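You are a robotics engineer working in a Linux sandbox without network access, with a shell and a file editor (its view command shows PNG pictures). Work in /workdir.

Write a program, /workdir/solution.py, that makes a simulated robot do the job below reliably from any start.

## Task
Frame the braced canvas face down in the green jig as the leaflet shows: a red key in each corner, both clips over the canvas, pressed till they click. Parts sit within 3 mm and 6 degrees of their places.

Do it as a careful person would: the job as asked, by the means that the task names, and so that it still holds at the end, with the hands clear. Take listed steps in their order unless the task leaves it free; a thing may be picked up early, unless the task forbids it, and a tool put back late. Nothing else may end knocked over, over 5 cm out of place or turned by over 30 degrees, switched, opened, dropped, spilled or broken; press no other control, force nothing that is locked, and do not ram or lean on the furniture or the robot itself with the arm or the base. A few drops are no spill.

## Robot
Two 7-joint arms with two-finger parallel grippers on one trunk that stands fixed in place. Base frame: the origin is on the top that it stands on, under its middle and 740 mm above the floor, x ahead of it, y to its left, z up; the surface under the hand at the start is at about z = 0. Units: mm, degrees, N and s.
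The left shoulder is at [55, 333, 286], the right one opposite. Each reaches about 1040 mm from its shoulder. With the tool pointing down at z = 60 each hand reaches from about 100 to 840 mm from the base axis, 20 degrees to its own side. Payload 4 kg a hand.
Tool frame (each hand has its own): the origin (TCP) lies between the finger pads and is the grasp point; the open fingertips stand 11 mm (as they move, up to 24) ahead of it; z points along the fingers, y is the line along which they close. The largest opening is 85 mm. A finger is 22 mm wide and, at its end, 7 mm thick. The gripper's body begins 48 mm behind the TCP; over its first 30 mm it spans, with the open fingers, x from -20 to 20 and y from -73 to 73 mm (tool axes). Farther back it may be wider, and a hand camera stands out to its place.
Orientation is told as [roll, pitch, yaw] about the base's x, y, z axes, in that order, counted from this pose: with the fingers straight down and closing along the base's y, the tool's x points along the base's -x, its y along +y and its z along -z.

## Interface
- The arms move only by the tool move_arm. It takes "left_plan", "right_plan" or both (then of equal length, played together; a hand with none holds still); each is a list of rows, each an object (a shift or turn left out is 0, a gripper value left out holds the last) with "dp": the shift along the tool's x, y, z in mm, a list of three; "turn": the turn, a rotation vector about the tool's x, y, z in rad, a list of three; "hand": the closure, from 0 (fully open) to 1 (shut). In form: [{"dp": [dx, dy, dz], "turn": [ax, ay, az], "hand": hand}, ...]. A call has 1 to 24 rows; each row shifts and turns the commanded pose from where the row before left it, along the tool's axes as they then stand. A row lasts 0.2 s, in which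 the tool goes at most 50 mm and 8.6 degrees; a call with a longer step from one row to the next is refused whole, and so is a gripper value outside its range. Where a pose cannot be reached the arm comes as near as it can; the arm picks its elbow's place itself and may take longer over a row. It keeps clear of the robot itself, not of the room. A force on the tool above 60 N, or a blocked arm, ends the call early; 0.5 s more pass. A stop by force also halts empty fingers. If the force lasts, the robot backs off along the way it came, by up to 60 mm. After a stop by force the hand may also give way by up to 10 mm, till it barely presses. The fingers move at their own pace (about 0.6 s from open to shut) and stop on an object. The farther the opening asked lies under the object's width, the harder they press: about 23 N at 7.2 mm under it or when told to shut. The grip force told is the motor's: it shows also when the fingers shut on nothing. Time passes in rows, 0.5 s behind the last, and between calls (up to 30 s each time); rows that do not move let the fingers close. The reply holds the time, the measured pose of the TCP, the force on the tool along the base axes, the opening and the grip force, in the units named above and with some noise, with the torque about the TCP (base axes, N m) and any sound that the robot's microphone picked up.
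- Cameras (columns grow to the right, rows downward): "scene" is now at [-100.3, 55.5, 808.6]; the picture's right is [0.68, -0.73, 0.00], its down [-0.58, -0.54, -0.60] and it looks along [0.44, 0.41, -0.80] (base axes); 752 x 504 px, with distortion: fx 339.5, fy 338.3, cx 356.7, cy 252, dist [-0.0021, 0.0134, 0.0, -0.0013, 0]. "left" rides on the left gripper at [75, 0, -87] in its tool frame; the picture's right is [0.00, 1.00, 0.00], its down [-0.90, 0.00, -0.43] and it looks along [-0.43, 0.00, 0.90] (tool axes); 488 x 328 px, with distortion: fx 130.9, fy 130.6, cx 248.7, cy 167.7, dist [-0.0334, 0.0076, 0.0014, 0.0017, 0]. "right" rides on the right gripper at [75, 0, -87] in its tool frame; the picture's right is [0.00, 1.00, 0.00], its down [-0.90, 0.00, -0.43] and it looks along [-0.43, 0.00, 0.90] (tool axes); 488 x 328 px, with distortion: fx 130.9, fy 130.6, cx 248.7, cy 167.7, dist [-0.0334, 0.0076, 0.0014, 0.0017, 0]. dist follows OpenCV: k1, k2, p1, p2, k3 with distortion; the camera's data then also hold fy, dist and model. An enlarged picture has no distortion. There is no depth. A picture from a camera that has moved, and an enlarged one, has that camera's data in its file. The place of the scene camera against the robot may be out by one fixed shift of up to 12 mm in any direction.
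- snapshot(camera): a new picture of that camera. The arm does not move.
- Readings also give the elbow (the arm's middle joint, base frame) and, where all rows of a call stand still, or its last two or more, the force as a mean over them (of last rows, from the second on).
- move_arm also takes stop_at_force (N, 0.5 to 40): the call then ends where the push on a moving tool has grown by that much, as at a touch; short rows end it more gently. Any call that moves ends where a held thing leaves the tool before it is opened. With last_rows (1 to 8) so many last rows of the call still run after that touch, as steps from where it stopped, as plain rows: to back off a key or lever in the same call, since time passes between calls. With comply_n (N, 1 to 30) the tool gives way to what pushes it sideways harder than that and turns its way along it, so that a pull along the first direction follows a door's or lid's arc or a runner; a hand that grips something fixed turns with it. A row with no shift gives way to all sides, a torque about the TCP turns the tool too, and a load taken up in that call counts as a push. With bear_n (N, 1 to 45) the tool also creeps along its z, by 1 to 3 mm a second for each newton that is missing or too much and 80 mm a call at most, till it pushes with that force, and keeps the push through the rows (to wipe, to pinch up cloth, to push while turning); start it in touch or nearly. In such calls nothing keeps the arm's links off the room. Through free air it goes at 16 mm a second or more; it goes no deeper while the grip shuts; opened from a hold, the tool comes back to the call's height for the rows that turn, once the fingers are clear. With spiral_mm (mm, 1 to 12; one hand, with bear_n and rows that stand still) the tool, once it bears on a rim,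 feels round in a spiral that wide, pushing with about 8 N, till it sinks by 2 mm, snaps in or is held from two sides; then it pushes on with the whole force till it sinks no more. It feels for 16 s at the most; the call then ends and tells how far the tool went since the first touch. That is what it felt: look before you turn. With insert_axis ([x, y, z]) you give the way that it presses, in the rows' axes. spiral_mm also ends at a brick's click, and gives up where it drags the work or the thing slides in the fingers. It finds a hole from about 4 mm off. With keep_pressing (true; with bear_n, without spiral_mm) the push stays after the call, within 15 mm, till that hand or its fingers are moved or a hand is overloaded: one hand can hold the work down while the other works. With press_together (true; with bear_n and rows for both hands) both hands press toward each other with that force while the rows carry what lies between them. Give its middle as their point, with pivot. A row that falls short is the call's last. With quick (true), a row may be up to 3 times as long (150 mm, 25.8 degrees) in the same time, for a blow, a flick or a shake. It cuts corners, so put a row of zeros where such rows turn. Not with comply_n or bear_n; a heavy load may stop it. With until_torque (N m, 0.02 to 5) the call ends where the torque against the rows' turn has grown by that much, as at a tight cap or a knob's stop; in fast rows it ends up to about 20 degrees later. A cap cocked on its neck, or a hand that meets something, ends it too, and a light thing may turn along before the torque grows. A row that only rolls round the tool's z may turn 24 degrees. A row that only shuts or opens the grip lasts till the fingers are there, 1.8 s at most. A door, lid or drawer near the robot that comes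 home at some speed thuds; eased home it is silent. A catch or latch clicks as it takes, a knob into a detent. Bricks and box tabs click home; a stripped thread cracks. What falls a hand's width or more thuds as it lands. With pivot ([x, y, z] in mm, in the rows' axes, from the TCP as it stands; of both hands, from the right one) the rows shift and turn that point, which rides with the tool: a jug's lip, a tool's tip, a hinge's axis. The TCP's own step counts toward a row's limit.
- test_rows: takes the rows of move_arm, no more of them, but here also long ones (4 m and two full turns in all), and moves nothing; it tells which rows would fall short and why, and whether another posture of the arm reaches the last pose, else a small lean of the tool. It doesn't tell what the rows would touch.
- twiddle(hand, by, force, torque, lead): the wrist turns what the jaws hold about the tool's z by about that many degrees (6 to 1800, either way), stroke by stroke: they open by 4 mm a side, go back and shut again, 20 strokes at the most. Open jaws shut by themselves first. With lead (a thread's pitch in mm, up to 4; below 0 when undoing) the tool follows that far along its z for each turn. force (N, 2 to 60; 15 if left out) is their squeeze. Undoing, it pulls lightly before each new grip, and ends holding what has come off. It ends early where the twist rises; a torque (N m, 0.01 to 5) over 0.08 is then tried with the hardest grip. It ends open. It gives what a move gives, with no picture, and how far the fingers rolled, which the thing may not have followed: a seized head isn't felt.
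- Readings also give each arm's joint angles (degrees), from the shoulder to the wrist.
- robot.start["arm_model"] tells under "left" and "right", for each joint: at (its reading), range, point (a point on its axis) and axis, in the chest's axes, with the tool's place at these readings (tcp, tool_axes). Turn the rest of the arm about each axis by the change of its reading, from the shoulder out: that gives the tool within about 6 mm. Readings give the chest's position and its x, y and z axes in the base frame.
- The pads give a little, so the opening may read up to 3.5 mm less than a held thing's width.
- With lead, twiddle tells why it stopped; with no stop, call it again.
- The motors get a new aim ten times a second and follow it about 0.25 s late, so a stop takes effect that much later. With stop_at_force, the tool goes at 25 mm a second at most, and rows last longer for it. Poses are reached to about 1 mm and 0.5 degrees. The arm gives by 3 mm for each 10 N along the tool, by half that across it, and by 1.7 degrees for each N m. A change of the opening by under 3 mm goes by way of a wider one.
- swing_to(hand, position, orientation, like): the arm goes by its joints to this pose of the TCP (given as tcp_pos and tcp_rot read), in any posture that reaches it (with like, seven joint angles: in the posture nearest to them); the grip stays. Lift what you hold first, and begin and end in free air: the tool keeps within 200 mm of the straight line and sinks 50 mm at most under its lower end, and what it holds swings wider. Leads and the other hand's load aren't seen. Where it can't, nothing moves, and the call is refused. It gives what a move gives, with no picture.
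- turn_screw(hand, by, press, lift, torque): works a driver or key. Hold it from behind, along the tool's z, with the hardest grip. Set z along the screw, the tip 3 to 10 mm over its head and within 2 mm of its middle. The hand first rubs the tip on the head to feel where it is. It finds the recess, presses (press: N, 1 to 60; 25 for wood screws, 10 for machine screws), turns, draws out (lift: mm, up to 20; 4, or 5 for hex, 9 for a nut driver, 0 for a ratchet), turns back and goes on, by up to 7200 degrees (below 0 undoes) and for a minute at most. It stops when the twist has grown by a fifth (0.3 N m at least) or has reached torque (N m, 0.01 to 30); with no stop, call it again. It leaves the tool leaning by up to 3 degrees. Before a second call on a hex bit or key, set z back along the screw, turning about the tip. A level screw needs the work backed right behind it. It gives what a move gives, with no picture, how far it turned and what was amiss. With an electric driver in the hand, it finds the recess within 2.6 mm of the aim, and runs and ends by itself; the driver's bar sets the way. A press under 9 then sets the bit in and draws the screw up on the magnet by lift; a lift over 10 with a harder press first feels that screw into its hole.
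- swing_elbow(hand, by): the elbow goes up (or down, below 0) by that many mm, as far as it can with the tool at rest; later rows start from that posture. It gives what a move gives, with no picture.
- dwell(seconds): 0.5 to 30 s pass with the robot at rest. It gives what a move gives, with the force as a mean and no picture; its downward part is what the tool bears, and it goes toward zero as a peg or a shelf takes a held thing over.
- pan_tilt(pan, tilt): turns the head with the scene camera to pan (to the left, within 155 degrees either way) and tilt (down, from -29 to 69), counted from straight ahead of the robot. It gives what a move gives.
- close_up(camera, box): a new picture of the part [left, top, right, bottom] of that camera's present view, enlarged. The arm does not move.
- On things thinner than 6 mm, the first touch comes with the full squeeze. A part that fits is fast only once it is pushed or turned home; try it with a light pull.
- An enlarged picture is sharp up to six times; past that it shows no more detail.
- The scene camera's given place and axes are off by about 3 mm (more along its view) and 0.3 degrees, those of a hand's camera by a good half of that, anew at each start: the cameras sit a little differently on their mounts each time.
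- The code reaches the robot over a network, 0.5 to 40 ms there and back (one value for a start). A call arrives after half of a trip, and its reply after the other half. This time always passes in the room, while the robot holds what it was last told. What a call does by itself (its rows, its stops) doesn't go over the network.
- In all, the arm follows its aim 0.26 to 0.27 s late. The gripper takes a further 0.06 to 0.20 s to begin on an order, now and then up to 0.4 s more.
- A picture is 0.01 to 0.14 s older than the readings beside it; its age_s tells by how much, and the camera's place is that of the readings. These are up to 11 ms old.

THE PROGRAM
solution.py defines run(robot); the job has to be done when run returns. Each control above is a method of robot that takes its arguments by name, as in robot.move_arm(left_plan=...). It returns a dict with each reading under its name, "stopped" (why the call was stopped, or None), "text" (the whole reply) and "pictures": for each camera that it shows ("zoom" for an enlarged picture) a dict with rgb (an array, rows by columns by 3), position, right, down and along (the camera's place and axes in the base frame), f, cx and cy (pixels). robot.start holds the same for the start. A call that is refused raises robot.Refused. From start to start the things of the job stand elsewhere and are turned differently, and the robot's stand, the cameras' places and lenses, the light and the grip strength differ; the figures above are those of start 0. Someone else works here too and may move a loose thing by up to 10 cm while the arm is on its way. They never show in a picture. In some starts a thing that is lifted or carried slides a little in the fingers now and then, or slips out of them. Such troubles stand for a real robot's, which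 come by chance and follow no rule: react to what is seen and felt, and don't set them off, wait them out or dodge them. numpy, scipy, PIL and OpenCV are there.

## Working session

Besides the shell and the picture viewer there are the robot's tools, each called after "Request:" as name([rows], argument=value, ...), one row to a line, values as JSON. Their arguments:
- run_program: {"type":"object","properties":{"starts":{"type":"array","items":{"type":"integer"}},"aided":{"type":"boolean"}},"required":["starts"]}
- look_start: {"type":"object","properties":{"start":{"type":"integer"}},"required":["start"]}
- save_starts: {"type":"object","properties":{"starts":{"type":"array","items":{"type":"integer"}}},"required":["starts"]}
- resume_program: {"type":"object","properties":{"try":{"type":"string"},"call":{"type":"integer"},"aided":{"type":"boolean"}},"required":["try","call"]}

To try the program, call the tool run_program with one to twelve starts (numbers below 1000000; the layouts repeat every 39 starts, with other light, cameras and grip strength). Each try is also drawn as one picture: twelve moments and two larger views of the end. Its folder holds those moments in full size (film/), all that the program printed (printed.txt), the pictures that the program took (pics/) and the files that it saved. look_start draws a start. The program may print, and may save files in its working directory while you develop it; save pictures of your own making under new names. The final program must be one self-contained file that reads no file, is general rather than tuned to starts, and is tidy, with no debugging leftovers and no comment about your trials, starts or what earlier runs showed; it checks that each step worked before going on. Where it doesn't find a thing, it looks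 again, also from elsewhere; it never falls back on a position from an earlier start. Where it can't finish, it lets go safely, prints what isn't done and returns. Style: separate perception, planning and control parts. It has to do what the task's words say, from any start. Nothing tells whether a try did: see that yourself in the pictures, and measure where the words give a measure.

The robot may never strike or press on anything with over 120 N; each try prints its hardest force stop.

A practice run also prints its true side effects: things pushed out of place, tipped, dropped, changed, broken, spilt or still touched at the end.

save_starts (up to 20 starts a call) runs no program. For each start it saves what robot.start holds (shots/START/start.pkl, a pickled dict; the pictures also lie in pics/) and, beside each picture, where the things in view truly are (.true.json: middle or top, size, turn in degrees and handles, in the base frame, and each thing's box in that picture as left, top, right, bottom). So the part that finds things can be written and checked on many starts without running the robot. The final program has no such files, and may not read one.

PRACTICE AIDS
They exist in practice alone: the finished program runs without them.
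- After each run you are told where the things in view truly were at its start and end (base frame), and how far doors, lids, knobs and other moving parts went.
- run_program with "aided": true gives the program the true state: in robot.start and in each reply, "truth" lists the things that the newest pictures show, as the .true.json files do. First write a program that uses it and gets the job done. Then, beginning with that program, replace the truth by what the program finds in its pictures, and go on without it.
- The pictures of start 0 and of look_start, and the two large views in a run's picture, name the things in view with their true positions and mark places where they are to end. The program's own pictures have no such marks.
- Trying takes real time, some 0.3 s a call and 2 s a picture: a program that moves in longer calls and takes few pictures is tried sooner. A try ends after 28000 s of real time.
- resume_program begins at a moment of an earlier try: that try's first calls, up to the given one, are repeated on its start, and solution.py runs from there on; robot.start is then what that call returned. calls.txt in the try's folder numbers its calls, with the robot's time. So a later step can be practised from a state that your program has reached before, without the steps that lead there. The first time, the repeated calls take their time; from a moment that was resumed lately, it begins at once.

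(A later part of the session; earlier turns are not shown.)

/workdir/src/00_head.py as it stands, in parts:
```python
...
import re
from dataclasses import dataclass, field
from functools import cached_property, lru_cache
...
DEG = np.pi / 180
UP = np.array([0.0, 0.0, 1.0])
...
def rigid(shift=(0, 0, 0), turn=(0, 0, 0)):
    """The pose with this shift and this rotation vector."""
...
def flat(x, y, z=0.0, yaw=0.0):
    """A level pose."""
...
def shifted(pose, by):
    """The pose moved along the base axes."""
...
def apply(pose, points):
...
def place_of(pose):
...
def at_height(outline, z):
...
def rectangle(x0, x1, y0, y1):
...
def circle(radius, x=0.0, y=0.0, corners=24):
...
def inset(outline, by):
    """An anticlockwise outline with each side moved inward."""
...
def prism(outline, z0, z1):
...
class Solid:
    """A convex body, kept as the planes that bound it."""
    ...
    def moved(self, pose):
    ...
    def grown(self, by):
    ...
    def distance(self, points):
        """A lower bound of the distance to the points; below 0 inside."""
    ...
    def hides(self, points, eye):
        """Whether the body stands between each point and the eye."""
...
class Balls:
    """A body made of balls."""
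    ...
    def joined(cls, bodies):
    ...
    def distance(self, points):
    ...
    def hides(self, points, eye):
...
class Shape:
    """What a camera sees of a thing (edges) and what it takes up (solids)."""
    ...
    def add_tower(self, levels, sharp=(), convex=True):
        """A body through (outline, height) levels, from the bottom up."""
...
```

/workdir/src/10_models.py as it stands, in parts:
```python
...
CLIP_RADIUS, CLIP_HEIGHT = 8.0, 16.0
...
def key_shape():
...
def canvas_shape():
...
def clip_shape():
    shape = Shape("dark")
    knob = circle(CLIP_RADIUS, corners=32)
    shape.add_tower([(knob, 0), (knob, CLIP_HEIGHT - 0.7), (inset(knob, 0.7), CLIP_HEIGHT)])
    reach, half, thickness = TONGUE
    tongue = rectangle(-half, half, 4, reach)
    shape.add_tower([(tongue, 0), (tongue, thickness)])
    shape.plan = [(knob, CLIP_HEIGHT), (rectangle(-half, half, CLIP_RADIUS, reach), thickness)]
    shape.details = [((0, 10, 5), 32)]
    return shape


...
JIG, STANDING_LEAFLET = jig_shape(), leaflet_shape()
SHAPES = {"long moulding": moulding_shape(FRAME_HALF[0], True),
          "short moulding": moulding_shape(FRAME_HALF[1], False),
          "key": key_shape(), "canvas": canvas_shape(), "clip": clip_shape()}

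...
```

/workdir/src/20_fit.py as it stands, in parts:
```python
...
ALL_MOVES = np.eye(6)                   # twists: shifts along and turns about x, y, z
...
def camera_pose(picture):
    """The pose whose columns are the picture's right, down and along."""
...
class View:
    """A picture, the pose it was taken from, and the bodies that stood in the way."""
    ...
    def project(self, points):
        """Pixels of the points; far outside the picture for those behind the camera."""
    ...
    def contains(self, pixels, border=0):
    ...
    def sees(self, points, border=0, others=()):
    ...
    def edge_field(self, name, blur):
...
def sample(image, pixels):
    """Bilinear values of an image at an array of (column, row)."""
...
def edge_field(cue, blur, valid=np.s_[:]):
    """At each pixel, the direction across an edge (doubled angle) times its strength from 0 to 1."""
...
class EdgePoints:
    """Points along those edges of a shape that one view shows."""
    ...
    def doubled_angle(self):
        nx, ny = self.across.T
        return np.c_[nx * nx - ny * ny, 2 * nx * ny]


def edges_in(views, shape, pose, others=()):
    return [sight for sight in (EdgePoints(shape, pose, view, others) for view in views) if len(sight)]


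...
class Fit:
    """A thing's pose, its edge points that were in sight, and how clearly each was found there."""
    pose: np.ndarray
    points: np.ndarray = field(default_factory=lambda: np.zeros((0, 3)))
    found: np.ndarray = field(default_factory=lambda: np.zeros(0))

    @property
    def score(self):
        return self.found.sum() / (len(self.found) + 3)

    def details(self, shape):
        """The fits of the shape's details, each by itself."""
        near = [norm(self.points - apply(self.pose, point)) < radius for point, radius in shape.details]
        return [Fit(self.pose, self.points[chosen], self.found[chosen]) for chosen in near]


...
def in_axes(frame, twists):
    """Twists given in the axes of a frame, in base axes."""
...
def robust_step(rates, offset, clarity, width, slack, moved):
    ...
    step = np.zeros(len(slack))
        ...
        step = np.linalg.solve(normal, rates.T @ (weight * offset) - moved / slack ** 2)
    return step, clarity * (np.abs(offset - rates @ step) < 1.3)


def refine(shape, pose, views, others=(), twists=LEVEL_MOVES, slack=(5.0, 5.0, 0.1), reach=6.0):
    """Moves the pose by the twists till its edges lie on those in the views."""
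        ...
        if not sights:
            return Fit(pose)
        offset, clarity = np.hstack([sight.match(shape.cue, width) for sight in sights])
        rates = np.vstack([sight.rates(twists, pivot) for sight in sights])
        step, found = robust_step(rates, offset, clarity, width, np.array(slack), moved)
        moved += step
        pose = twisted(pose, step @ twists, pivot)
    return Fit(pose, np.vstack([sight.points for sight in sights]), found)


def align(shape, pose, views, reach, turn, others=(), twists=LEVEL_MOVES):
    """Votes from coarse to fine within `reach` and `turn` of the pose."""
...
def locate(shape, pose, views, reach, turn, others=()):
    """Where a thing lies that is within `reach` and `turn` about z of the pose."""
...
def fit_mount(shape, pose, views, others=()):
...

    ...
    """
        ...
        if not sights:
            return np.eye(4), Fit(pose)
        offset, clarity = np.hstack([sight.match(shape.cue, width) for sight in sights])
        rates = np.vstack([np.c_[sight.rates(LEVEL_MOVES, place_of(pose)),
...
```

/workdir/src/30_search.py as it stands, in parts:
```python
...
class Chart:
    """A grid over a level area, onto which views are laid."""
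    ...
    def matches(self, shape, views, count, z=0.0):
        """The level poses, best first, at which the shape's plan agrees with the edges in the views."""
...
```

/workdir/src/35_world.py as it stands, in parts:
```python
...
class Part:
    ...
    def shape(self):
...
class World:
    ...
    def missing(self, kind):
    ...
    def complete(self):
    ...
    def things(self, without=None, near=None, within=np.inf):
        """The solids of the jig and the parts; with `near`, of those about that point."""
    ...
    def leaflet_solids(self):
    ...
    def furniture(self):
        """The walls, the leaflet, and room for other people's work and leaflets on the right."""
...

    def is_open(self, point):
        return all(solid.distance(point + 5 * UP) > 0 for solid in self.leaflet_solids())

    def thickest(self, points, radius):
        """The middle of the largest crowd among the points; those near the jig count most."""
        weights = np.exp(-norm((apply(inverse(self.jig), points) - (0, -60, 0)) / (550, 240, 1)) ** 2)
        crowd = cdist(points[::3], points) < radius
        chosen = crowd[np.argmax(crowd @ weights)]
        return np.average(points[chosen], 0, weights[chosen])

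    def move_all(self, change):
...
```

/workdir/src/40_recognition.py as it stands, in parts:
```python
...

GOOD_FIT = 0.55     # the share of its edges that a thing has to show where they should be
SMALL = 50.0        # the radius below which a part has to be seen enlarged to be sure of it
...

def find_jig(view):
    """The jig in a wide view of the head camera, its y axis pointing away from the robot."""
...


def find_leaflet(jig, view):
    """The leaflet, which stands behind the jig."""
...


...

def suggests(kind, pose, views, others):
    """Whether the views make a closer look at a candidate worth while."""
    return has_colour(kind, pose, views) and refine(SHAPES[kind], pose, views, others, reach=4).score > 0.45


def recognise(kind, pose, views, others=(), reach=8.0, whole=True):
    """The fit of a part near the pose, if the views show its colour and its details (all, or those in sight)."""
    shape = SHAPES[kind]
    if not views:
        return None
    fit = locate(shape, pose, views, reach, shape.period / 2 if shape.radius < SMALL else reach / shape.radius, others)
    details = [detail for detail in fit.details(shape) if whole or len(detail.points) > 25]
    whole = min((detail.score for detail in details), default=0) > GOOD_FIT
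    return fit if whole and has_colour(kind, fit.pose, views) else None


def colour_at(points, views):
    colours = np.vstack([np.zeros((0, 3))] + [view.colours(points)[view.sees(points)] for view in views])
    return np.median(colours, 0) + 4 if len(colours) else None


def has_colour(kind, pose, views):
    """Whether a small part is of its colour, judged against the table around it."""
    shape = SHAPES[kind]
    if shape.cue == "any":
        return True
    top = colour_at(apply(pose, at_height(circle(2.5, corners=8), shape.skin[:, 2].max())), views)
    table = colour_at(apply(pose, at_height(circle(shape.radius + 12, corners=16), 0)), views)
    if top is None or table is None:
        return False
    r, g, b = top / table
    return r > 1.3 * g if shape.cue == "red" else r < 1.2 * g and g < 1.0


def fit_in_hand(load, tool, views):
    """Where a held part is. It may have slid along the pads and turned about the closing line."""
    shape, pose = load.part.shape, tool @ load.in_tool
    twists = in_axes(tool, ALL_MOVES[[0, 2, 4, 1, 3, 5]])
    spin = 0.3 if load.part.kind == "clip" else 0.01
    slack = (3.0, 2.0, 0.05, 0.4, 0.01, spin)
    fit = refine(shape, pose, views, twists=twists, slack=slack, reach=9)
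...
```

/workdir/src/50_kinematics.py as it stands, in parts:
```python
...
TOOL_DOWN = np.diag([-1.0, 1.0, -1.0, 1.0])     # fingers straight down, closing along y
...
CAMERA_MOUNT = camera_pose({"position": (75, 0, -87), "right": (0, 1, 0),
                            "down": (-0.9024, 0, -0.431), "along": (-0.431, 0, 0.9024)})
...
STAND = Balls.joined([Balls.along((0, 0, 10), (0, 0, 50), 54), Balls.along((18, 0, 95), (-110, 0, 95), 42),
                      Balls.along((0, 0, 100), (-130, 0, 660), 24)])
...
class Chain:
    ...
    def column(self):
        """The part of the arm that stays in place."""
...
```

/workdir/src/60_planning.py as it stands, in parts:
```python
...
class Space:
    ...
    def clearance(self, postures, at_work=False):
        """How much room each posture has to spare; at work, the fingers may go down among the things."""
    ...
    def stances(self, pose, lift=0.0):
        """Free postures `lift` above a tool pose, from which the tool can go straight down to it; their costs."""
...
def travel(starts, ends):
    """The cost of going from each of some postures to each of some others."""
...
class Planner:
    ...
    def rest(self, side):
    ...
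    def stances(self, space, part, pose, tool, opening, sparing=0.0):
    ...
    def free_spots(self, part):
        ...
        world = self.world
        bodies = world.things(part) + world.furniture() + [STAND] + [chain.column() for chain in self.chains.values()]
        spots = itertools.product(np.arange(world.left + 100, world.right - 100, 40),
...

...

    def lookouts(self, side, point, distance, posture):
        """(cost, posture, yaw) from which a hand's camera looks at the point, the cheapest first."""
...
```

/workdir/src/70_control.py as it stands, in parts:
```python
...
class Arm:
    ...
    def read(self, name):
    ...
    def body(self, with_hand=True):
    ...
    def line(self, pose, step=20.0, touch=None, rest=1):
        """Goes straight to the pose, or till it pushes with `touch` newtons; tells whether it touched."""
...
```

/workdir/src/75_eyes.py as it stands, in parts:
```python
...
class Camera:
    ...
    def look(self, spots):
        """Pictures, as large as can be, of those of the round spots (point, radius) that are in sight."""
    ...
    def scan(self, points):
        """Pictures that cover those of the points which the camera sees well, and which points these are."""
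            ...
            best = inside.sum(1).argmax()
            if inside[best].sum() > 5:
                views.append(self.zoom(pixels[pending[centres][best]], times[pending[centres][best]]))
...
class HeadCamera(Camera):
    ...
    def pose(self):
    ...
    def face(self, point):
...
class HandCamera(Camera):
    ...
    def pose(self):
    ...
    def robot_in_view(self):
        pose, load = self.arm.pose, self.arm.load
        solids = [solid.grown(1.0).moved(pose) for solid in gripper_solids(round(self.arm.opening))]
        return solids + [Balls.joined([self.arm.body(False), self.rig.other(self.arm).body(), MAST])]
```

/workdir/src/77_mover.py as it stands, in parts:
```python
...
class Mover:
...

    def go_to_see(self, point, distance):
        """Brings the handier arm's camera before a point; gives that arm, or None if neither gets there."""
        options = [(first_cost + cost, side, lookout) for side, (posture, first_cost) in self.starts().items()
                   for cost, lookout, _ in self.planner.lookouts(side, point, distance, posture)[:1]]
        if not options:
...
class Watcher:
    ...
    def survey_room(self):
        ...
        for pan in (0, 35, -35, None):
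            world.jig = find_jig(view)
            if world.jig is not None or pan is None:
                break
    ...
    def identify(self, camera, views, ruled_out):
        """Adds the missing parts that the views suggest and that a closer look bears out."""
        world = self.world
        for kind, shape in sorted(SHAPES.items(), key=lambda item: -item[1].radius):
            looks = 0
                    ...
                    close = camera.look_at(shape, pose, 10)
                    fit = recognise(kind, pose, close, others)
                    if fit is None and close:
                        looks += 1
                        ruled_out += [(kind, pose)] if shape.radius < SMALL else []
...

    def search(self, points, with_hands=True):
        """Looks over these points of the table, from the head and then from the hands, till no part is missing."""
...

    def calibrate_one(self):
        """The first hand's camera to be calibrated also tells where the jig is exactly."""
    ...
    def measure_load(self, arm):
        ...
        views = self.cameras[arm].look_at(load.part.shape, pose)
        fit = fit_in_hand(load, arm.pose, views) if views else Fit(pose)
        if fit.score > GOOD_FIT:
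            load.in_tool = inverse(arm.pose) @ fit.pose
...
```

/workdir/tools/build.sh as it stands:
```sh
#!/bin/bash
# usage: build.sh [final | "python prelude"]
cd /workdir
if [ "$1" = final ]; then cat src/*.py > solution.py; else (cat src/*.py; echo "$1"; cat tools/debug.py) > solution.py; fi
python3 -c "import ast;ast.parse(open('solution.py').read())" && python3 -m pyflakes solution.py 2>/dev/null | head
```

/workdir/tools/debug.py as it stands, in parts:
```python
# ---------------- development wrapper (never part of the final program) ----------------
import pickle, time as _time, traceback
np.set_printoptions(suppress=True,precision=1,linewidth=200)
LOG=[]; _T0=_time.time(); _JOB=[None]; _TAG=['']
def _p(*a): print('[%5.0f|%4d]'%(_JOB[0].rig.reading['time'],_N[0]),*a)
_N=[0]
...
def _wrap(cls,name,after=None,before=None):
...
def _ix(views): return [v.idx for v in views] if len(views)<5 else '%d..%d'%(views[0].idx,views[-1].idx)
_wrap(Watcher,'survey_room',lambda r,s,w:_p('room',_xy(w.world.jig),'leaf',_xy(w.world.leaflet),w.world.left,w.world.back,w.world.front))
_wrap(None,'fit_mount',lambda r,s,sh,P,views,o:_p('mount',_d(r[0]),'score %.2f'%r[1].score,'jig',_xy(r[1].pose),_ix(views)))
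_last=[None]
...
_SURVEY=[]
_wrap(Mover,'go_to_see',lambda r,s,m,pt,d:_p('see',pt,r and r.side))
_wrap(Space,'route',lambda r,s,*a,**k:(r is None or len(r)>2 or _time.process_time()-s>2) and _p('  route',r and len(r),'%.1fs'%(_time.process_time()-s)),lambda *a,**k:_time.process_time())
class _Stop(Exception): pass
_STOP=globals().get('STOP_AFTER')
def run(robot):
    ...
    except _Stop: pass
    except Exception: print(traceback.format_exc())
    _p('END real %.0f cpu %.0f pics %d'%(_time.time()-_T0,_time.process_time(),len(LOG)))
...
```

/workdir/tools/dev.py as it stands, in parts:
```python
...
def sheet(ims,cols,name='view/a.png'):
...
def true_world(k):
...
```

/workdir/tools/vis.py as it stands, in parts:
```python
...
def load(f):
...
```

Request:
run_program(starts=[3,0])

```text
start 3: the program ran to its end; ended at 65 s after 38 calls; force stops 0; side effects: none; picture: runs/015_start3/film.png
truly, at the start (base frame, mm): long frame moulding middle [302.0, 198.0, 15.0], turned -14.0 degrees; butterfly key middle [266.0, 489.0, 8.0], turned 46.0 degrees; short frame moulding middle [380.0, -176.0, 11.0], turned -178.0 degrees; long frame moulding middle [300.0, 283.0, 15.0], turned 0.0 degrees; butterfly key middle [135.0, 87.0, 8.0], turned 164.0 degrees; short frame moulding middle [321.0, -249.0, 11.0], turned -174.0 degrees; butterfly key middle [297.0, 408.0, 8.0], turned 65.0 degrees; braced canvas middle [326.0, -420.0, 8.0], turned 9.0 degrees; canvas clip middle [135.0, 341.0, 8.0], turned -154.0 degrees; canvas clip middle [377.0, 434.0, 8.0], turned 20.0 degrees; picture frame leaflet middle [605.0, -46.0, 133.0], turned -88.0 degrees
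truly, at the end (base frame, mm): long frame moulding middle [302.0, 198.0, 15.0], turned -14.0 degrees; butterfly key middle [266.0, 489.0, 8.0], turned 46.0 degrees; short frame moulding middle [380.0, -176.0, 11.0], turned -178.0 degrees; long frame moulding middle [300.0, 283.0, 15.0], turned 0.0 degrees; butterfly key middle [135.0, 87.0, 8.0], turned 164.0 degrees; short frame moulding middle [321.0, -249.0, 11.0], turned -174.0 degrees; butterfly key middle [297.0, 408.0, 8.0], turned 65.0 degrees; braced canvas middle [326.0, -420.0, 8.0], turned 9.0 degrees; canvas clip middle [135.0, 341.0, 8.0], turned -154.0 degrees; canvas clip middle [377.0, 434.0, 8.0], turned 20.0 degrees; grooved post middle [206.0, -669.0, 79.0], turned 180.0 degrees; grooved post middle [264.0, -669.0, 79.0], turned 180.0 degrees; square pot rim middle [230.0, -563.0, 9.0], turned -90.0 degrees; grooved post middle [206.0, -727.0, 79.0], turned 180.0 degrees; grooved post middle [264.0, -727.0, 79.0], turned 180.0 degrees; post block middle [235.0, -698.0, 12.0], turned -90.0 degrees
[    0|   1] room (291.3 2.4 0.0|-90.1) leaf (506.6 -47.8 0.0|-88.0) -596 456 -372
[   18|  10]   rec long moulding OK (298.7 195.4 0.0|-14.0) d (1.4 -0.7 0.0|-1.7) 0.96/70 0.94/51 2..6
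[   18|  10]   rec long moulding OK (297.3 280.6 0.0|-0.2) d (2.6 0.0 0.0|-2.5) 0.96/71 0.94/51 2..6
[   18|  10]   rec canvas OK (322.1 -415.2 0.0|9.3) d (1.4 0.1 0.0|-1.9) 0.95/63 0.93/65 0.94/62 0.95/60 2..6
[   18|  10]   rec short moulding OK (316.5 -242.1 0.0|-173.8) d (-1.5 0.6 0.0|1.7) 0.94/51 0.94/53 2..6
[   18|  10]   rec short moulding OK (376.1 -168.9 0.0|-177.9) d (-1.1 -0.7 0.0|-2.4) 0.83/28 0.80/53 2..6
[   18|  11]   rec clip NO (116.5 94.8 0.0|-103.5) d (-1.5 -1.2 0.0|-3.7) 0.38/59 [7]
[   18|  12]   rec clip NO (697.3 -415.8 0.0|-98.4) d (-0.3 9.5 0.0|30.6) 0.48/59 [8]
[   18|  13]   rec clip NO (716.3 -387.8 0.0|93.5) d (-5.4 -4.0 0.0|18.2) 0.39/56 [9]
[   18|  14]   rec clip NO (376.1 422.8 0.0|16.1) d (-1.2 0.3 0.0|-0.9) 0.48/63 [10]
[   18|  15]   rec clip NO (676.4 -329.2 0.0|4.1) d (-4.0 -4.9 0.0|-110.1) 0.40/59 [11]
[   18|  16]   rec clip NO (708.1 -436.2 0.0|73.9) d (1.7 2.1 0.0|8.3) 0.47/56 [12]
[   18|  17]   rec key OK (132.9 90.0 0.0|-14.5) d (-1.0 -0.4 0.0|-1.6) 0.74/36 [13]
[   18|  18]   rec key OK (262.5 488.4 0.0|46.7) d (-3.2 -0.2 0.0|8.2) 0.74/32 [14]
[   18|  19]   rec key OK (294.3 407.8 0.0|64.2) d (-2.4 1.1 0.0|-0.0) 0.89/37 [15]
[   46|  32] mount (0.3 0.1 -0.3|-0.0 -0.1 -0.0) score 0.82 jig (295.2 0.3 0.0|-89.9) 17..25
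[   51|  33] see [161.6 475.6   0. ] right
[   63|  36] see [ 146.1 -513.2    0. ] right
[   63|  38]   rec clip NO (194.1 -527.6 0.0|-180.0) d (-1.5 1.5 0.0|7.2) 0.45/67 [28]
[   63|  38] see [10.8  0.5  0. ] None
[   63|  38] see [9.1 0.1 0. ] None
[   63|  38] see [9.1 0.1 0. ] None
[   63|  38] see [9.1 0.1 0. ] None
[   63|  38] see [9.1 0.1 0. ] None
[   63|  38] see [9.1 0.1 0. ] None
[   63|  38] see [9.1 0.1 0. ] None
[   63|  38] see [9.1 0.1 0. ] None
[   63|  38] FOUND 8 right 640.0
[   63|  38] END real 105 cpu 27 pics 29

start 0: the program ran to its end; ended at 79 s after 55 calls; force stops 0; side effects: none; picture: runs/015_start0/film.png
truly, at the start (base frame, mm): long frame moulding middle [237.0, 597.0, 15.0], turned -11.0 degrees; butterfly key middle [481.0, 654.0, 8.0], turned 114.0 degrees; short frame moulding middle [171.0, 206.0, 11.0], turned 172.0 degrees; butterfly key middle [323.0, 882.0, 8.0], turned -179.0 degrees; long frame moulding middle [503.0, 825.0, 15.0], turned -118.0 degrees; butterfly key middle [522.0, 615.0, 8.0], turned 102.0 degrees; short frame moulding middle [312.0, 133.0, 11.0], turned 178.0 degrees; butterfly key middle [454.0, 591.0, 8.0], turned -89.0 degrees; braced canvas middle [307.0, -17.0, 8.0], turned 165.0 degrees; canvas clip middle [339.0, 763.0, 8.0], turned 146.0 degrees; canvas clip middle [128.0, 690.0, 8.0], turned 46.0 degrees; grooved post middle [264.0, -269.0, 79.0], turned 180.0 degrees; square pot rim middle [230.0, -163.0, 9.0], turned -90.0 degrees; grooved post middle [206.0, -269.0, 79.0], turned 180.0 degrees; grooved post middle [264.0, -327.0, 79.0], turned 180.0 degrees; grooved post middle [206.0, -327.0, 79.0], turned 180.0 degrees
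truly, at the end (base frame, mm): long frame moulding middle [237.0, 597.0, 15.0], turned -11.0 degrees; butterfly key middle [481.0, 654.0, 8.0], turned 114.0 degrees; short frame moulding middle [171.0, 206.0, 11.0], turned 172.0 degrees; butterfly key middle [323.0, 882.0, 8.0], turned -179.0 degrees; long frame moulding middle [503.0, 825.0, 15.0], turned -118.0 degrees; butterfly key middle [522.0, 615.0, 8.0], turned 102.0 degrees; short frame moulding middle [312.0, 133.0, 11.0], turned 178.0 degrees; braced canvas middle [307.0, -17.0, 8.0], turned 165.0 degrees; canvas clip middle [339.0, 763.0, 8.0], turned 146.0 degrees; canvas clip middle [128.0, 690.0, 8.0], turned 46.0 degrees
8/75 [15, 16]
[   15|  20]   rec long moulding NO (343.1 138.5 0.0|178.5) d (-0.2 -1.9 0.0|0.9) 0.10/61 0.96/87 2..8
[   15|  22]   rec long moulding NO (343.3 138.4 0.0|178.5) d (-0.3 -1.8 0.0|0.9) 0.05/65 0.96/72 [17, 18]
[   15|  22]   rec long moulding NO (292.3 139.8 0.0|178.5) d (-0.4 -0.3 0.0|1.0) 0.95/72 0.13/90 2..8
[   15|  24]   rec long moulding NO (292.0 139.8 0.0|178.5) d (-0.1 -0.2 0.0|1.0) 0.95/62 0.11/70 [19, 20]
[   15|  24]   rec long moulding NO (452.4 801.4 0.0|-118.4) d (-3.6 2.6 0.0|0.8) 0.70/7 0.34/55 2..8
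[   15|  25]   rec long moulding NO (454.2 804.9 0.0|-118.4) d (-7.5 2.5 0.0|0.8) 0.50/3 0.20/45 [21]
[   15|  25]   rec canvas OK (312.6 -13.9 0.0|-14.8) d (0.0 -0.6 0.0|2.1) 0.96/97 0.94/64 0.93/60 0.95/64 2..8
[   15|  25]   rec short moulding OK (177.1 212.3 0.0|171.7) d (0.9 -0.5 0.0|-0.6) 0.97/100 0.96/77 2..8
[   15|  25]   rec short moulding OK (317.7 139.2 0.0|178.5) d (1.1 0.4 0.0|0.0) 0.95/71 0.96/88 2..8
[   15|  26]   rec key OK (460.9 595.0 0.0|-90.0) d (3.4 -3.8 0.0|0.0) 0.90/29 [22]
[   33|  30]   rec long moulding NO (452.4 801.4 0.0|-118.4) d (-3.6 2.6 0.0|0.8) 0.70/7 0.34/55 2..25
[   33|  30]   rec long moulding NO (444.3 786.4 0.0|-118.5) d (-10.8 3.1 0.0|0.8) 0.66/15 0.26/49 2..25
[   33|  30]   rec long moulding NO (431.5 762.8 0.0|61.6) d (8.1 -3.7 0.0|0.8) 0.08/50 0.71/44 2..25
[   33|  30]   rec long moulding NO (461.8 818.7 0.0|-118.4) d (-5.9 1.8 0.0|0.9) 0.00/0 0.46/62 2..25
[   55|  42] mount (0.9 0.9 -0.6|0.2 -0.0 -0.1) score 0.83 jig (295.5 400.0 0.0|-89.9) 27..34
[   60|  43] see [173.1 521.2   0. ] left
[   60|  45]   rec long moulding NO (236.0 593.5 0.0|-10.7) d (-1.4 1.3 0.0|1.3) 0.94/47 0.43/89 2..36
[   60|  47]   rec long moulding OK (236.6 593.6 0.0|-10.7) d (-0.9 1.5 0.0|1.4) 0.95/64 0.94/55 [37, 38]
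[   60|  48]   rec clip OK (136.2 682.5 0.0|45.1) d (0.4 0.8 0.0|-1.2) 0.60/63 [39]
[   70|  49] see [310.9 723.    0. ] left
[   70|  51]   rec clip OK (345.4 773.3 0.0|146.8) d (1.5 -0.4 0.0|3.2) 0.58/62 [41]
[   70|  51] see [ 64.8 329.3   0. ] None
[   78|  52] see [437.7 901.7   0. ] left
[   78|  55]   rec key OK (322.6 882.4 0.0|1.4) d (-0.9 -0.8 0.0|14.2) 0.91/32 [44]
[   78|  55] see [14.7  2.   0. ] None
[   78|  55] see [ 62.1 330.6   0. ] None
[   78|  55] see [ 62.1 330.6   0. ] None
[   78|  55] see [ 62.1 330.6   0. ] None
[   78|  55] see [ 62.1 330.6   0. ] None
[   78|  55] see [ 62.1 330.6   0. ] None
[   78|  55] FOUND 9 right 640.0
[   78|  55] END real 147 cpu 43 pics 45
```

```bash
cd /workdir; cat >> tools/dev.py <<'EOF'
def load_log(run):
    return pickle.load(open(glob.glob('/workdir/runs/%s/log.pkl'%run)[0],'rb'))
def view_of(e):
    occ=[Balls(a,b) if t=='B' else Solid(a,b) for t,a,b in e['occ']]
    return View(dict(rgb=cv2.imdecode(e['png'],1),f=e['f'][0],fy=e['f'][1],cx=e['c'][0]+.5,cy=e['c'][1]+.5),e['pose'],occ)
def bright(rgb):
    g=200/max(np.percentile(rgb,97),1); return np.clip(rgb[:,:,::-1]*max(g,1),0,255).astype(np.uint8).copy()
EOF
cat > tools/show.py <<'EOF'
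# show.py cols scale run:idx,idx[,a-b] ... [o]   (o = overlay the world as it was known right after)
exec(open('/workdir/tools/dev.py').read())
cols=int(sys.argv[1]); sc=float(sys.argv[2]); ims=[]; ov='o' in sys.argv
for a in sys.argv[3:]:
    if a=='o': continue
    run,ix=a.split(':'); L=load_log(run)['log']
    for t in ix.split(','):
        for i in range(int(t.split('-')[0]),int(t.split('-')[-1])+1):
            e=L[i]; v=view_of(e); im=bright(v.rgb)
            if ov:
                items=[(SHAPES[k],P) for k,P,_ in e['parts']]+([(SHAPES[e['load'][0]],e['tool']@e['load'][1])] if e['load'] else [])
                for sh,P in items+[(JIG,e['jig'])]:
                    for p in EdgePoints(sh,P,v,spacing=6).pixels: cv2.circle(im,tuple(np.round(p).astype(int).tolist()),1,(255,255,0),-1)
            im=cv2.resize(im,(int(488*sc),int(328*sc)),interpolation=cv2.INTER_AREA)
            cv2.putText(im,'%s:%d %s'%(run[-7:],i,e['cam']),(3,14),0,0.45,(0,255,255),1); ims.append(im)
sheet(ims,cols)
EOF
python3 tools/show.py 3 1 015_start3:7,8,10,11,13,28 015_start0:39,41,44
```

```text
(no output)
```

View /workdir/view/a.png

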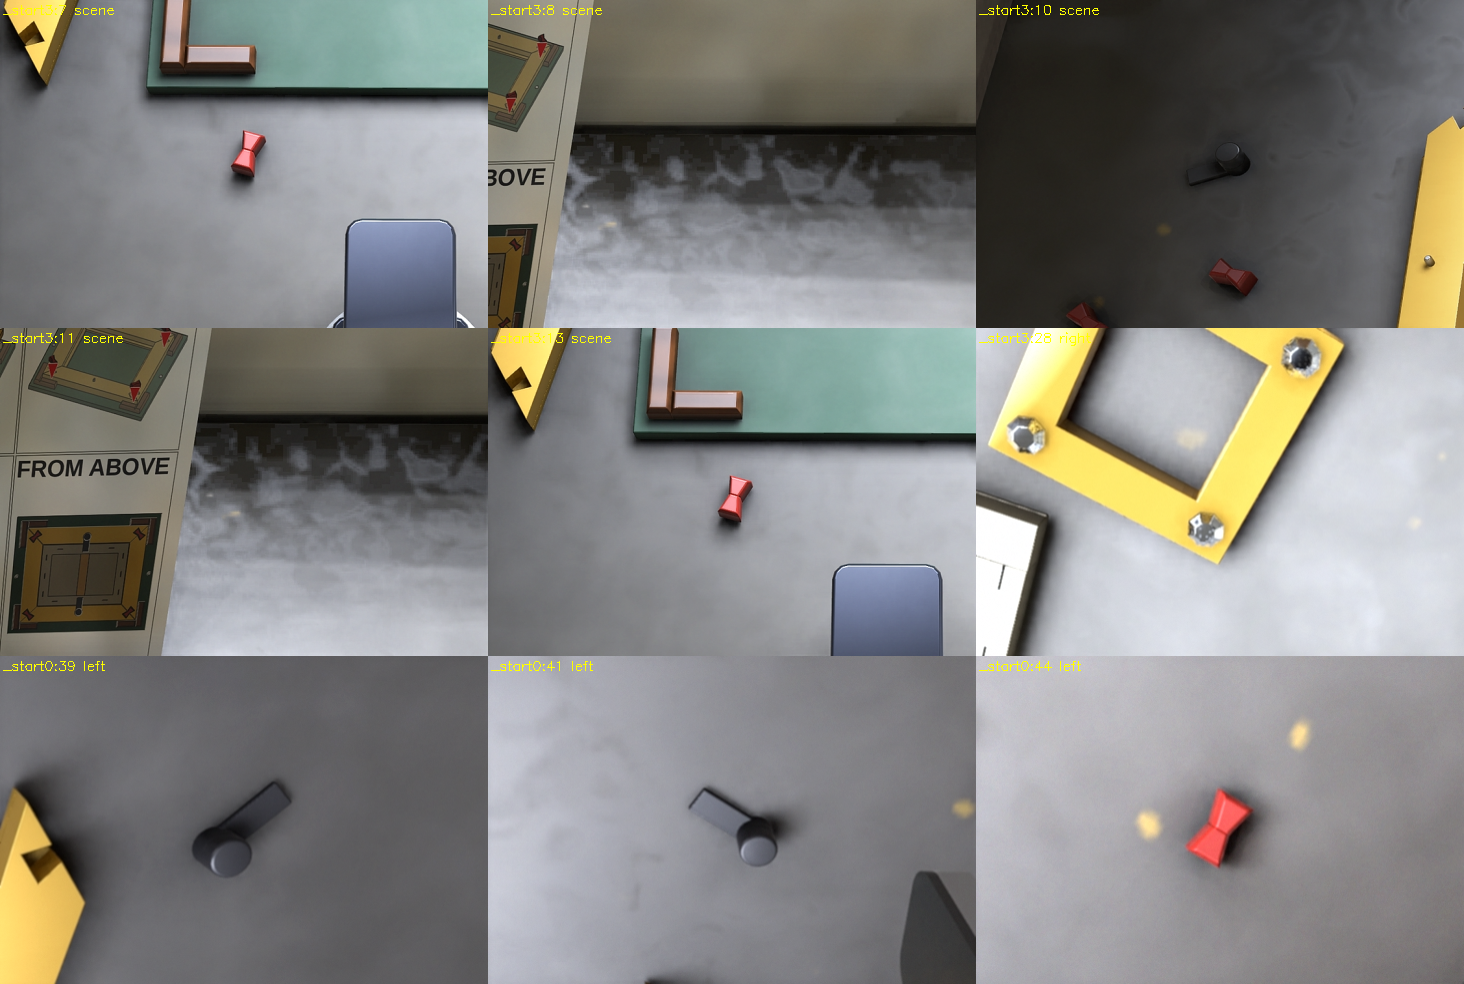

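```bash
cd /workdir; python3 - <<'EOF'
def sub(f,a,b):
    s=open(f).read(); assert a in s,(f,a); open(f,'w').write(s.replace(a,b))
s=open('src/60_planning.py').read(); a=s.index('    def lookouts(')
s=s[:a]+'''    def fixtures(self):
        return self.world.leaflet_solids() + [STAND] + [chain.column() for chain in self.chains.values()]

    def lookouts(self, side, points, distance, posture):
        """(cost, posture, yaw) from which a hand's camera looks at the points, the cheapest first."""
        space, fixtures, points, found = self.space(side), self.fixtures(), np.atleast_2d(points), []
        for yaw, lean in itertools.product(np.arange(-180, 180, 30) * DEG, (0, 20, -20, -35)):
            tool = flat(0, 0, 0, yaw) @ TOOL_DOWN @ rigid(turn=(0, lean * DEG, 0))
            tool = shifted(tool, points.mean(0) - apply(tool @ CAMERA_MOUNT, (0, 0, distance)))
            eye = place_of(tool @ CAMERA_MOUNT)
            hidden = np.any([body.hides(points + 5 * UP, eye) for body in fixtures], 0).mean()
            postures, costs = space.stances(tool)
            free = space.clearance(postures) > 0 if len(postures) else []
            if hidden < 0.8 and any(free):
                costs = costs[free] + travel(posture, postures[free])[0] + abs(lean) / 30 + 5 * hidden
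                found.append((costs.min(), postures[free][costs.argmin()], yaw))
        return sorted(found, key=lambda lookout: lookout[0])
'''
s=s.replace("bodies = world.things(part) + world.furniture() + [STAND] + [chain.column() for chain in self.chains.values()]","bodies = world.things(part) + world.furniture() + self.fixtures()")
open('src/60_planning.py','w').write(s)
sub('src/35_world.py','''    def is_open(self, point):
        return all(solid.distance(point + 5 * UP) > 0 for solid in self.leaflet_solids())

''','')
sub('src/35_world.py','''        """The middle of the largest crowd among the points; those near the jig count most."""''','''        """Which of the points make up the largest crowd; those beside the jig count most."""''')
sub('src/35_world.py','''        chosen = crowd[np.argmax(crowd @ weights)]
        return np.average(points[chosen], 0, weights[chosen])
''','''        return crowd[np.argmax(crowd @ weights)]
''')
s=open('src/77_mover.py').read(); a=s.index('    def search(self'); b=s.index('    def calibrate_one')
s=s[:a]+'''    def search(self, points):
        """Looks over these points of the table, from the head and then from the hands, till no part is missing."""
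        world, views, ruled_out = self.world, [], []
        points = points[np.all([body.distance(points + 5 * UP) > 5 for body in self.mover.planner.fixtures()], 0)]

        def sweep(camera):
            nonlocal points
            new_views, seen = camera.scan(points)
            points = points[~seen]
            if new_views:
                views.extend(new_views)
                self.identify(camera, views, ruled_out)
            return world.complete()

        self.head.face(points[world.thickest(points, 500)].mean(0))
        if sweep(self.head):
            return True
        for arm in self.rig.arms:
            self.mover.rest(arm)
        outside = points
        for _ in range(3):
            if sweep(self.head):
                return True
            outlook = self.head.outlook()
            outside = outside[~outlook.contains(outlook.project(outside), 4)]
            if len(outside) < 6:
                break
            self.head.face(outside[world.thickest(outside, 500)].mean(0))
        self.calibrate_one()
        for _ in range(10):
            if len(points) < 3:
                break
            crowd = points[world.thickest(points, 130)]
            arm = self.mover.go_to_see(crowd, 320)
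            if arm and sweep(self.cameras[arm]):
                return True
            if (cdist(points, crowd).min(1) == 0).sum() > 0.8 * len(crowd):
                points = points[cdist(points, crowd).min(1) > 0]
        return False

'''+s[b:]
s=s.replace("for kind, shape in sorted(SHAPES.items(), key=lambda item: -item[1].radius):","for kind, shape in SHAPES.items():")
s=s.replace("def go_to_see(self, point, distance)","def go_to_see(self, points, distance)").replace("lookouts(side, point, distance","lookouts(side, points, distance").replace("camera before a point;","camera before some points;")
open('src/77_mover.py','w').write(s)
sub('src/10_models.py','''          "key": key_shape(), "canvas": canvas_shape(), "clip": clip_shape()}''','''          "canvas": canvas_shape(), "key": key_shape(), "clip": clip_shape()}''')
sub('src/75_eyes.py','''            if inside[best].sum() > 5:''','''            if inside[best].sum() > 3:''')
sub('src/75_eyes.py','''        pose, load = self.arm.pose, self.arm.load
        solids = [solid.grown(1.0).moved(pose) for''','''        solids = [solid.grown(1.0).moved(self.arm.pose) for''')
sub('tools/debug.py',"_p('see',pt,r and r.side)","_p('see',pt.mean(0),len(pt),r and r.side)")
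sub('tools/debug.py',"def _p(*a): print('[%5.0f|%4d]'%(_JOB[0].rig.reading['time'],_N[0]),*a)","_OUT=open('trace.txt','w')\ndef _p(*a):\n    print('[%4.0f|%3d]'%(_JOB[0].rig.reading['time'],_N[0]),*a,file=_OUT,flush=True)\n    if a[0].startswith(('END','STOPPED','Setback','FOUND','Trace','Not')): print('[%4.0f|%3d]'%(_JOB[0].rig.reading['time'],_N[0]),*a)\n_print=print")
sub('tools/debug.py',"except Exception: print(traceback.format_exc())","except Exception: _p(traceback.format_exc()[-900:].join(['Trace ','']))")
sub('tools/debug.py',"class _Stop","_wrap(Job,'recover',None,lambda job:_p('  recover',repr(sys.exc_info()[1])))\nclass _Stop")
sub('tools/debug.py',"import pickle,","import sys, pickle,")
EOF
cat > /tmp/t12.py <<'EOF'
exec(open('/workdir/tools/dev.py').read())
def agreement(shape,pose,views,blur=1.0):
    s=edges_in(views,shape,pose)
    v=np.hstack([(sample(e.view.edge_field(shape.cue,blur),e.pixels[:,None])[:,0]*e.doubled_angle()).sum(1) for e in s])
    return v.mean()
for run,i,x,y,yaw in (('015_start3',7,116.5,94.8,-103),('015_start3',8,697,-415.8,-98),('015_start3',10,376,422.8,16),('015_start3',11,676,-329,4),('015_start3',28,194,-527.6,180),('015_start0',39,136.2,682.5,45),('015_start0',41,345.4,773.3,146.8)):
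    v=view_of(load_log(run)['log'][i])
    for sharp in ((),(2,)):
        sh=Shape('dark'); knob=circle(8,corners=32)
        sh.add_tower([(knob, 0), (knob, CLIP_HEIGHT - 0.7), (inset(knob, 0.7), CLIP_HEIGHT)],sharp=sharp); t=rectangle(-6,6,4,31); sh.add_tower([(t,0),(t,2.3)])
        f=locate(sh,flat(x,y,0,yaw*DEG),[v],8,np.pi)
        side=colour_at(apply(f.pose,[(0,0,z) for z in (0,2,4,6)]),[v]); tongue=colour_at(apply(f.pose,[(0,y,2.3) for y in range(12,30,3)]),[v]); top=colour_at(apply(f.pose,at_height(circle(3),16)),[v]); tab=colour_at(apply(f.pose,at_height(circle(43),0)),[v])
        print(run,i,sharp,f.pose[:2,3],'score %.2f agr %.2f'%(f.score,agreement(sh,f.pose,[v])),side/tab,tongue/tab,top/tab)
EOF
python3 /tmp/t12.py
```

```text
015_start3 7 () [116.5  94.8] score 0.38 agr 0.46 [0.51 0.5  0.51] [1.69 1.06 1.07] [0.42 0.41 0.42]
015_start3 7 (2,) [116.32  94.18] score 0.36 agr 0.40 [0.51 0.51 0.52] [1.69 1.05 1.07] [0.38 0.38 0.39]
015_start3 8 () [ 697.27 -415.86] score 0.48 agr 0.23 [0.68 0.66 0.63] [0.52 0.5  0.45] [0.59 0.57 0.53]
015_start3 8 (2,) [ 697.33 -416.03] score 0.51 agr 0.23 [0.64 0.62 0.59] [0.51 0.49 0.44] [0.57 0.56 0.52]
015_start3 10 () [377.2  423.75] score 0.50 agr 0.64 [0.43 0.43 0.42] [0.65 0.66 0.68] [0.83 0.85 0.9 ]
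015_start3 10 (2,) [376.21 422.82] score 0.53 agr 0.61 [0.4  0.39 0.39] [0.63 0.63 0.65] [0.81 0.81 0.87]
015_start3 11 () [ 676.42 -329.31] score 0.41 agr 0.24 [0.52 0.49 0.46] [0.67 0.66 0.66] [0.45 0.42 0.38]
015_start3 11 (2,) [ 676.45 -329.28] score 0.44 agr 0.22 [0.51 0.48 0.45] [0.68 0.66 0.66] [0.45 0.42 0.38]
015_start3 28 () [ 194.15 -527.62] score 0.45 agr 0.38 [0.78 0.63 0.3 ] [1.2  1.1  0.51] [0.65 0.59 0.59]
015_start3 28 (2,) [ 194.08 -527.38] score 0.43 agr 0.47 [0.76 0.61 0.3 ] [1.2  1.1  0.51] [0.65 0.6  0.58]
015_start0 39 () [136.16 682.51] score 0.63 agr 0.77 [0.53 0.54 0.57] [0.54 0.55 0.59] [0.65 0.67 0.71]
015_start0 39 (2,) [135.92 682.13] score 0.75 agr 0.79 [0.46 0.46 0.49] [0.54 0.55 0.59] [0.66 0.67 0.72]
015_start0 41 () [345.36 773.26] score 0.58 agr 0.70 [0.3 0.3 0.3] [0.85 0.86 0.92] [0.74 0.76 0.81]
015_start0 41 (2,) [345.57 773.16] score 0.70 agr 0.76 [0.32 0.32 0.33] [0.85 0.86 0.92] [0.75 0.76 0.81]
```

```bash
cd /workdir; python3 - <<'EOF'
def sub(f,a,b):
    s=open(f).read(); assert a in s,(f,a); open(f,'w').write(s.replace(a,b))
sub('src/10_models.py','(inset(knob, 0.7), CLIP_HEIGHT)])','(inset(knob, 0.7), CLIP_HEIGHT)], sharp=(2,))')
sub('src/20_fit.py','''        return np.c_[nx * nx - ny * ny, 2 * nx * ny]
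''','''        return np.c_[nx * nx - ny * ny, 2 * nx * ny]

    def agreement(self, cue):
        """For each point: near 1 if the picture has an edge that runs the same way there, about 0 if not."""
        return (sample(self.view.edge_field(cue, 1.0), self.pixels[:, None])[:, 0] * self.doubled_angle()).sum(1)
''')
sub('src/20_fit.py','''    """A thing's pose, its edge points that were in sight, and how clearly each was found there."""
    pose: np.ndarray
    points: np.ndarray = field(default_factory=lambda: np.zeros((0, 3)))
    found: np.ndarray = field(default_factory=lambda: np.zeros(0))

''','''    """A thing's pose, its edge points that were in sight, and how well the pictures agree with each."""
    pose: np.ndarray
    points: np.ndarray
    found: np.ndarray

    @classmethod
    def judged(cls, shape, pose, views, others=()):
        sights = edges_in(views, shape, pose, others)
        return cls(pose, np.vstack([np.zeros((0, 3))] + [sight.points for sight in sights]),
                   np.hstack([[]] + [sight.agreement(shape.cue) for sight in sights]))

''')
sub('src/00_head.py','import dataclass, field','import dataclass')
sub('src/20_fit.py','return step, clarity * (np.abs(offset - rates @ step) < 1.3)','return step')
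sub('src/20_fit.py','            return Fit(pose)\n','            break\n')
sub('src/20_fit.py','            return np.eye(4), Fit(pose)\n','            break\n')
sub('src/20_fit.py','step, found = robust_step','step = robust_step')
sub('src/20_fit.py','Fit(pose, np.vstack([sight.points for sight in sights]), found)','Fit.judged(shape, pose, views, others)')
s=open('src/40_recognition.py').read(); a=s.index('def suggests(')
s=s[:a]+'''def suggests(kind, pose, views, others):
    """Whether the views make a closer look at a candidate worth while."""
    fit = refine(SHAPES[kind], pose, views, others, reach=4)
    ends = [detail.score for detail in fit.details(SHAPES[kind]) if len(detail.points) > 20]
    return fit.score > 0.3 and min(ends, default=1) > 0.3 and has_colour(kind, fit.pose, views)


def recognise(kind, pose, views, others=(), reach=8.0, whole=True):
    """The fit of a part near the pose, if the views show its details: all of them, or those that are in sight."""
    shape = SHAPES[kind]
    if not views:
        return None
    fit = locate(shape, pose, views, reach, shape.period / 2 if shape.radius < SMALL else reach / shape.radius, others)
    details = [detail for detail in fit.details(shape) if whole or len(detail.points) > 25]
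    return fit if min((detail.score for detail in details), default=0) > GOOD_FIT else None


def colour_at(points, views):
    colours = np.vstack([np.zeros((0, 3))] + [view.colours(points)[view.sees(points)] for view in views])
    return np.median(colours, 0) + 4 if len(colours) else None


def has_colour(kind, pose, views):
    """Whether a small part is of its colour, judged against what lies around it."""
    shape = SHAPES[kind]
    if shape.cue == "any":
        return True
    body = colour_at(apply(pose, prism(circle(2.5, corners=6), 1, 6)), views)
    ground = colour_at(apply(pose, at_height(circle(shape.radius + 12, corners=16), 0)), views)
    if body is None or ground is None:
        return False
    r, g, b = body / ground
    return r > 1.3 * g if shape.cue == "red" else r < 1.2 * g and g < 0.85


def fit_in_hand(load, tool, views):
    """Where a held part is. It may have slid along the pads and turned about the closing line."""
    shape, pose = load.part.shape, tool @ load.in_tool
    twists = in_axes(tool, ALL_MOVES[[0, 2, 4, 1, 3, 5]])
    slack = (3.0, 2.0, 0.05, 0.4, 0.01, 0.3 if load.part.kind == "clip" else 0.01)
    fit = refine(shape, pose, views, twists=twists, slack=slack, reach=9)
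    slid = refine(shape, align(shape, pose, views, 10, 14 * DEG, twists=twists[:3]), views, twists=twists, slack=slack)
    return slid if slid.score > fit.score + 0.08 else fit
'''
s=s.replace("GOOD_FIT = 0.55     # the share of its edges that a thing has to show where they should be","GOOD_FIT = 0.5      # how well a thing's edges have to agree with the pictures")
open('src/40_recognition.py','w').write(s)
sub('src/77_mover.py','''                    fit = recognise(kind, pose, close, others)
''','''                    fit = recognise(kind, pose, close, others)
                    fit = fit if fit and has_colour(kind, fit.pose, close) else None
''')
sub('src/77_mover.py','''        fit = fit_in_hand(load, arm.pose, views) if views else Fit(pose)
''','''        if not views:
            return False
        fit = fit_in_hand(load, arm.pose, views)
''')
sub('tools/debug.py',"_wrap(Watcher,'survey_room'","_wrap(None,'find_jig',lambda r,s,v:_p('jig score %.2f'%_last[0].score))\n_wrap(None,'find_leaflet',lambda r,s,j,v:_p('leaflet score %.2f'%_last[0].score))\n_wrap(Watcher,'survey_room'")
EOF
cat > /tmp/t13.py <<'EOF'
exec(open('/workdir/tools/dev.py').read())
JJ=pickle.load(open('/workdir/tools/jigs.pkl','rb'))
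for k in range(20):
    w,C,q=true_world(k); s=pickle.load(open('/workdir/shots/%d/start.pkl'%k,'rb'))
    p=s['pictures']['scene']; v=View(p,camera_pose(p),[Balls.joined([C[a].body(q[a]) for a in C])])
    print('%d: %.2f %.2f;'%(k,refine(JIG,w.jig,[v]).score,refine(STANDING_LEAFLET,w.leaflet,[v]).score),end=' ')
EOF
python3 /tmp/t13.py; tools/build.sh "STOP_AFTER='survey'"
```

```text
0: 0.54 0.73; 1: 0.57 0.75; 2: 0.47 0.69; 3: 0.54 0.68; 4: 0.49 0.67; 5: 0.57 0.77; 6: 0.54 0.67; 7: 0.55 0.69; 8: 0.48 0.76; 9: 0.53 0.83; 10: 0.56 0.69; 11: 0.47 0.72; 12: 0.57 0.86; 13: 0.51 0.75; 14: 0.52 0.72; 15: 0.48 0.68; 16: 0.59 0.74; 17: 0.54 0.62; 18: 0.52 0.62; 19: 0.47 0.69; 
```

```bash
cd /workdir; python3 - <<'EOF'
def sub(f,a,b):
    s=open(f).read(); assert a in s,(f,a); open(f,'w').write(s.replace(a,b))
s=open('src/40_recognition.py').read(); a=s.index('def find_jig('); b=s.index('def find_leaflet')
s=s[:a]+'''def guess_jig(view):
    """What looks most like the jig in a wide view of the head camera, its y axis pointing away from the robot."""
    (_, pose), = Chart(np.eye(4), (-100, -700), (900, 900), 4).matches(JIG, [view], 1)
    return pose if pose[:3, 1] @ place_of(pose) > 0 else pose @ flat(0, 0, 0, np.pi)


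def find_jig(guess, views):
    fit = locate(JIG, guess, views, 10, 4 * DEG) if views else None
    return fit.pose if fit and fit.score > GOOD_FIT else None


'''+s[b:]
open('src/40_recognition.py','w').write(s)
sub('src/77_mover.py','''            world.jig = find_jig(view)
''','''            guess = guess_jig(view)
            world.jig = find_jig(guess, self.head.look([(place_of(guess), JIG.radius)]))
''')
sub('tools/debug.py',"lambda r,s,v:_p('jig score","lambda r,s,g,v:_p('jig score")
EOF
tools/build.sh "STOP_AFTER='survey'"
```

```text
(no output)
```

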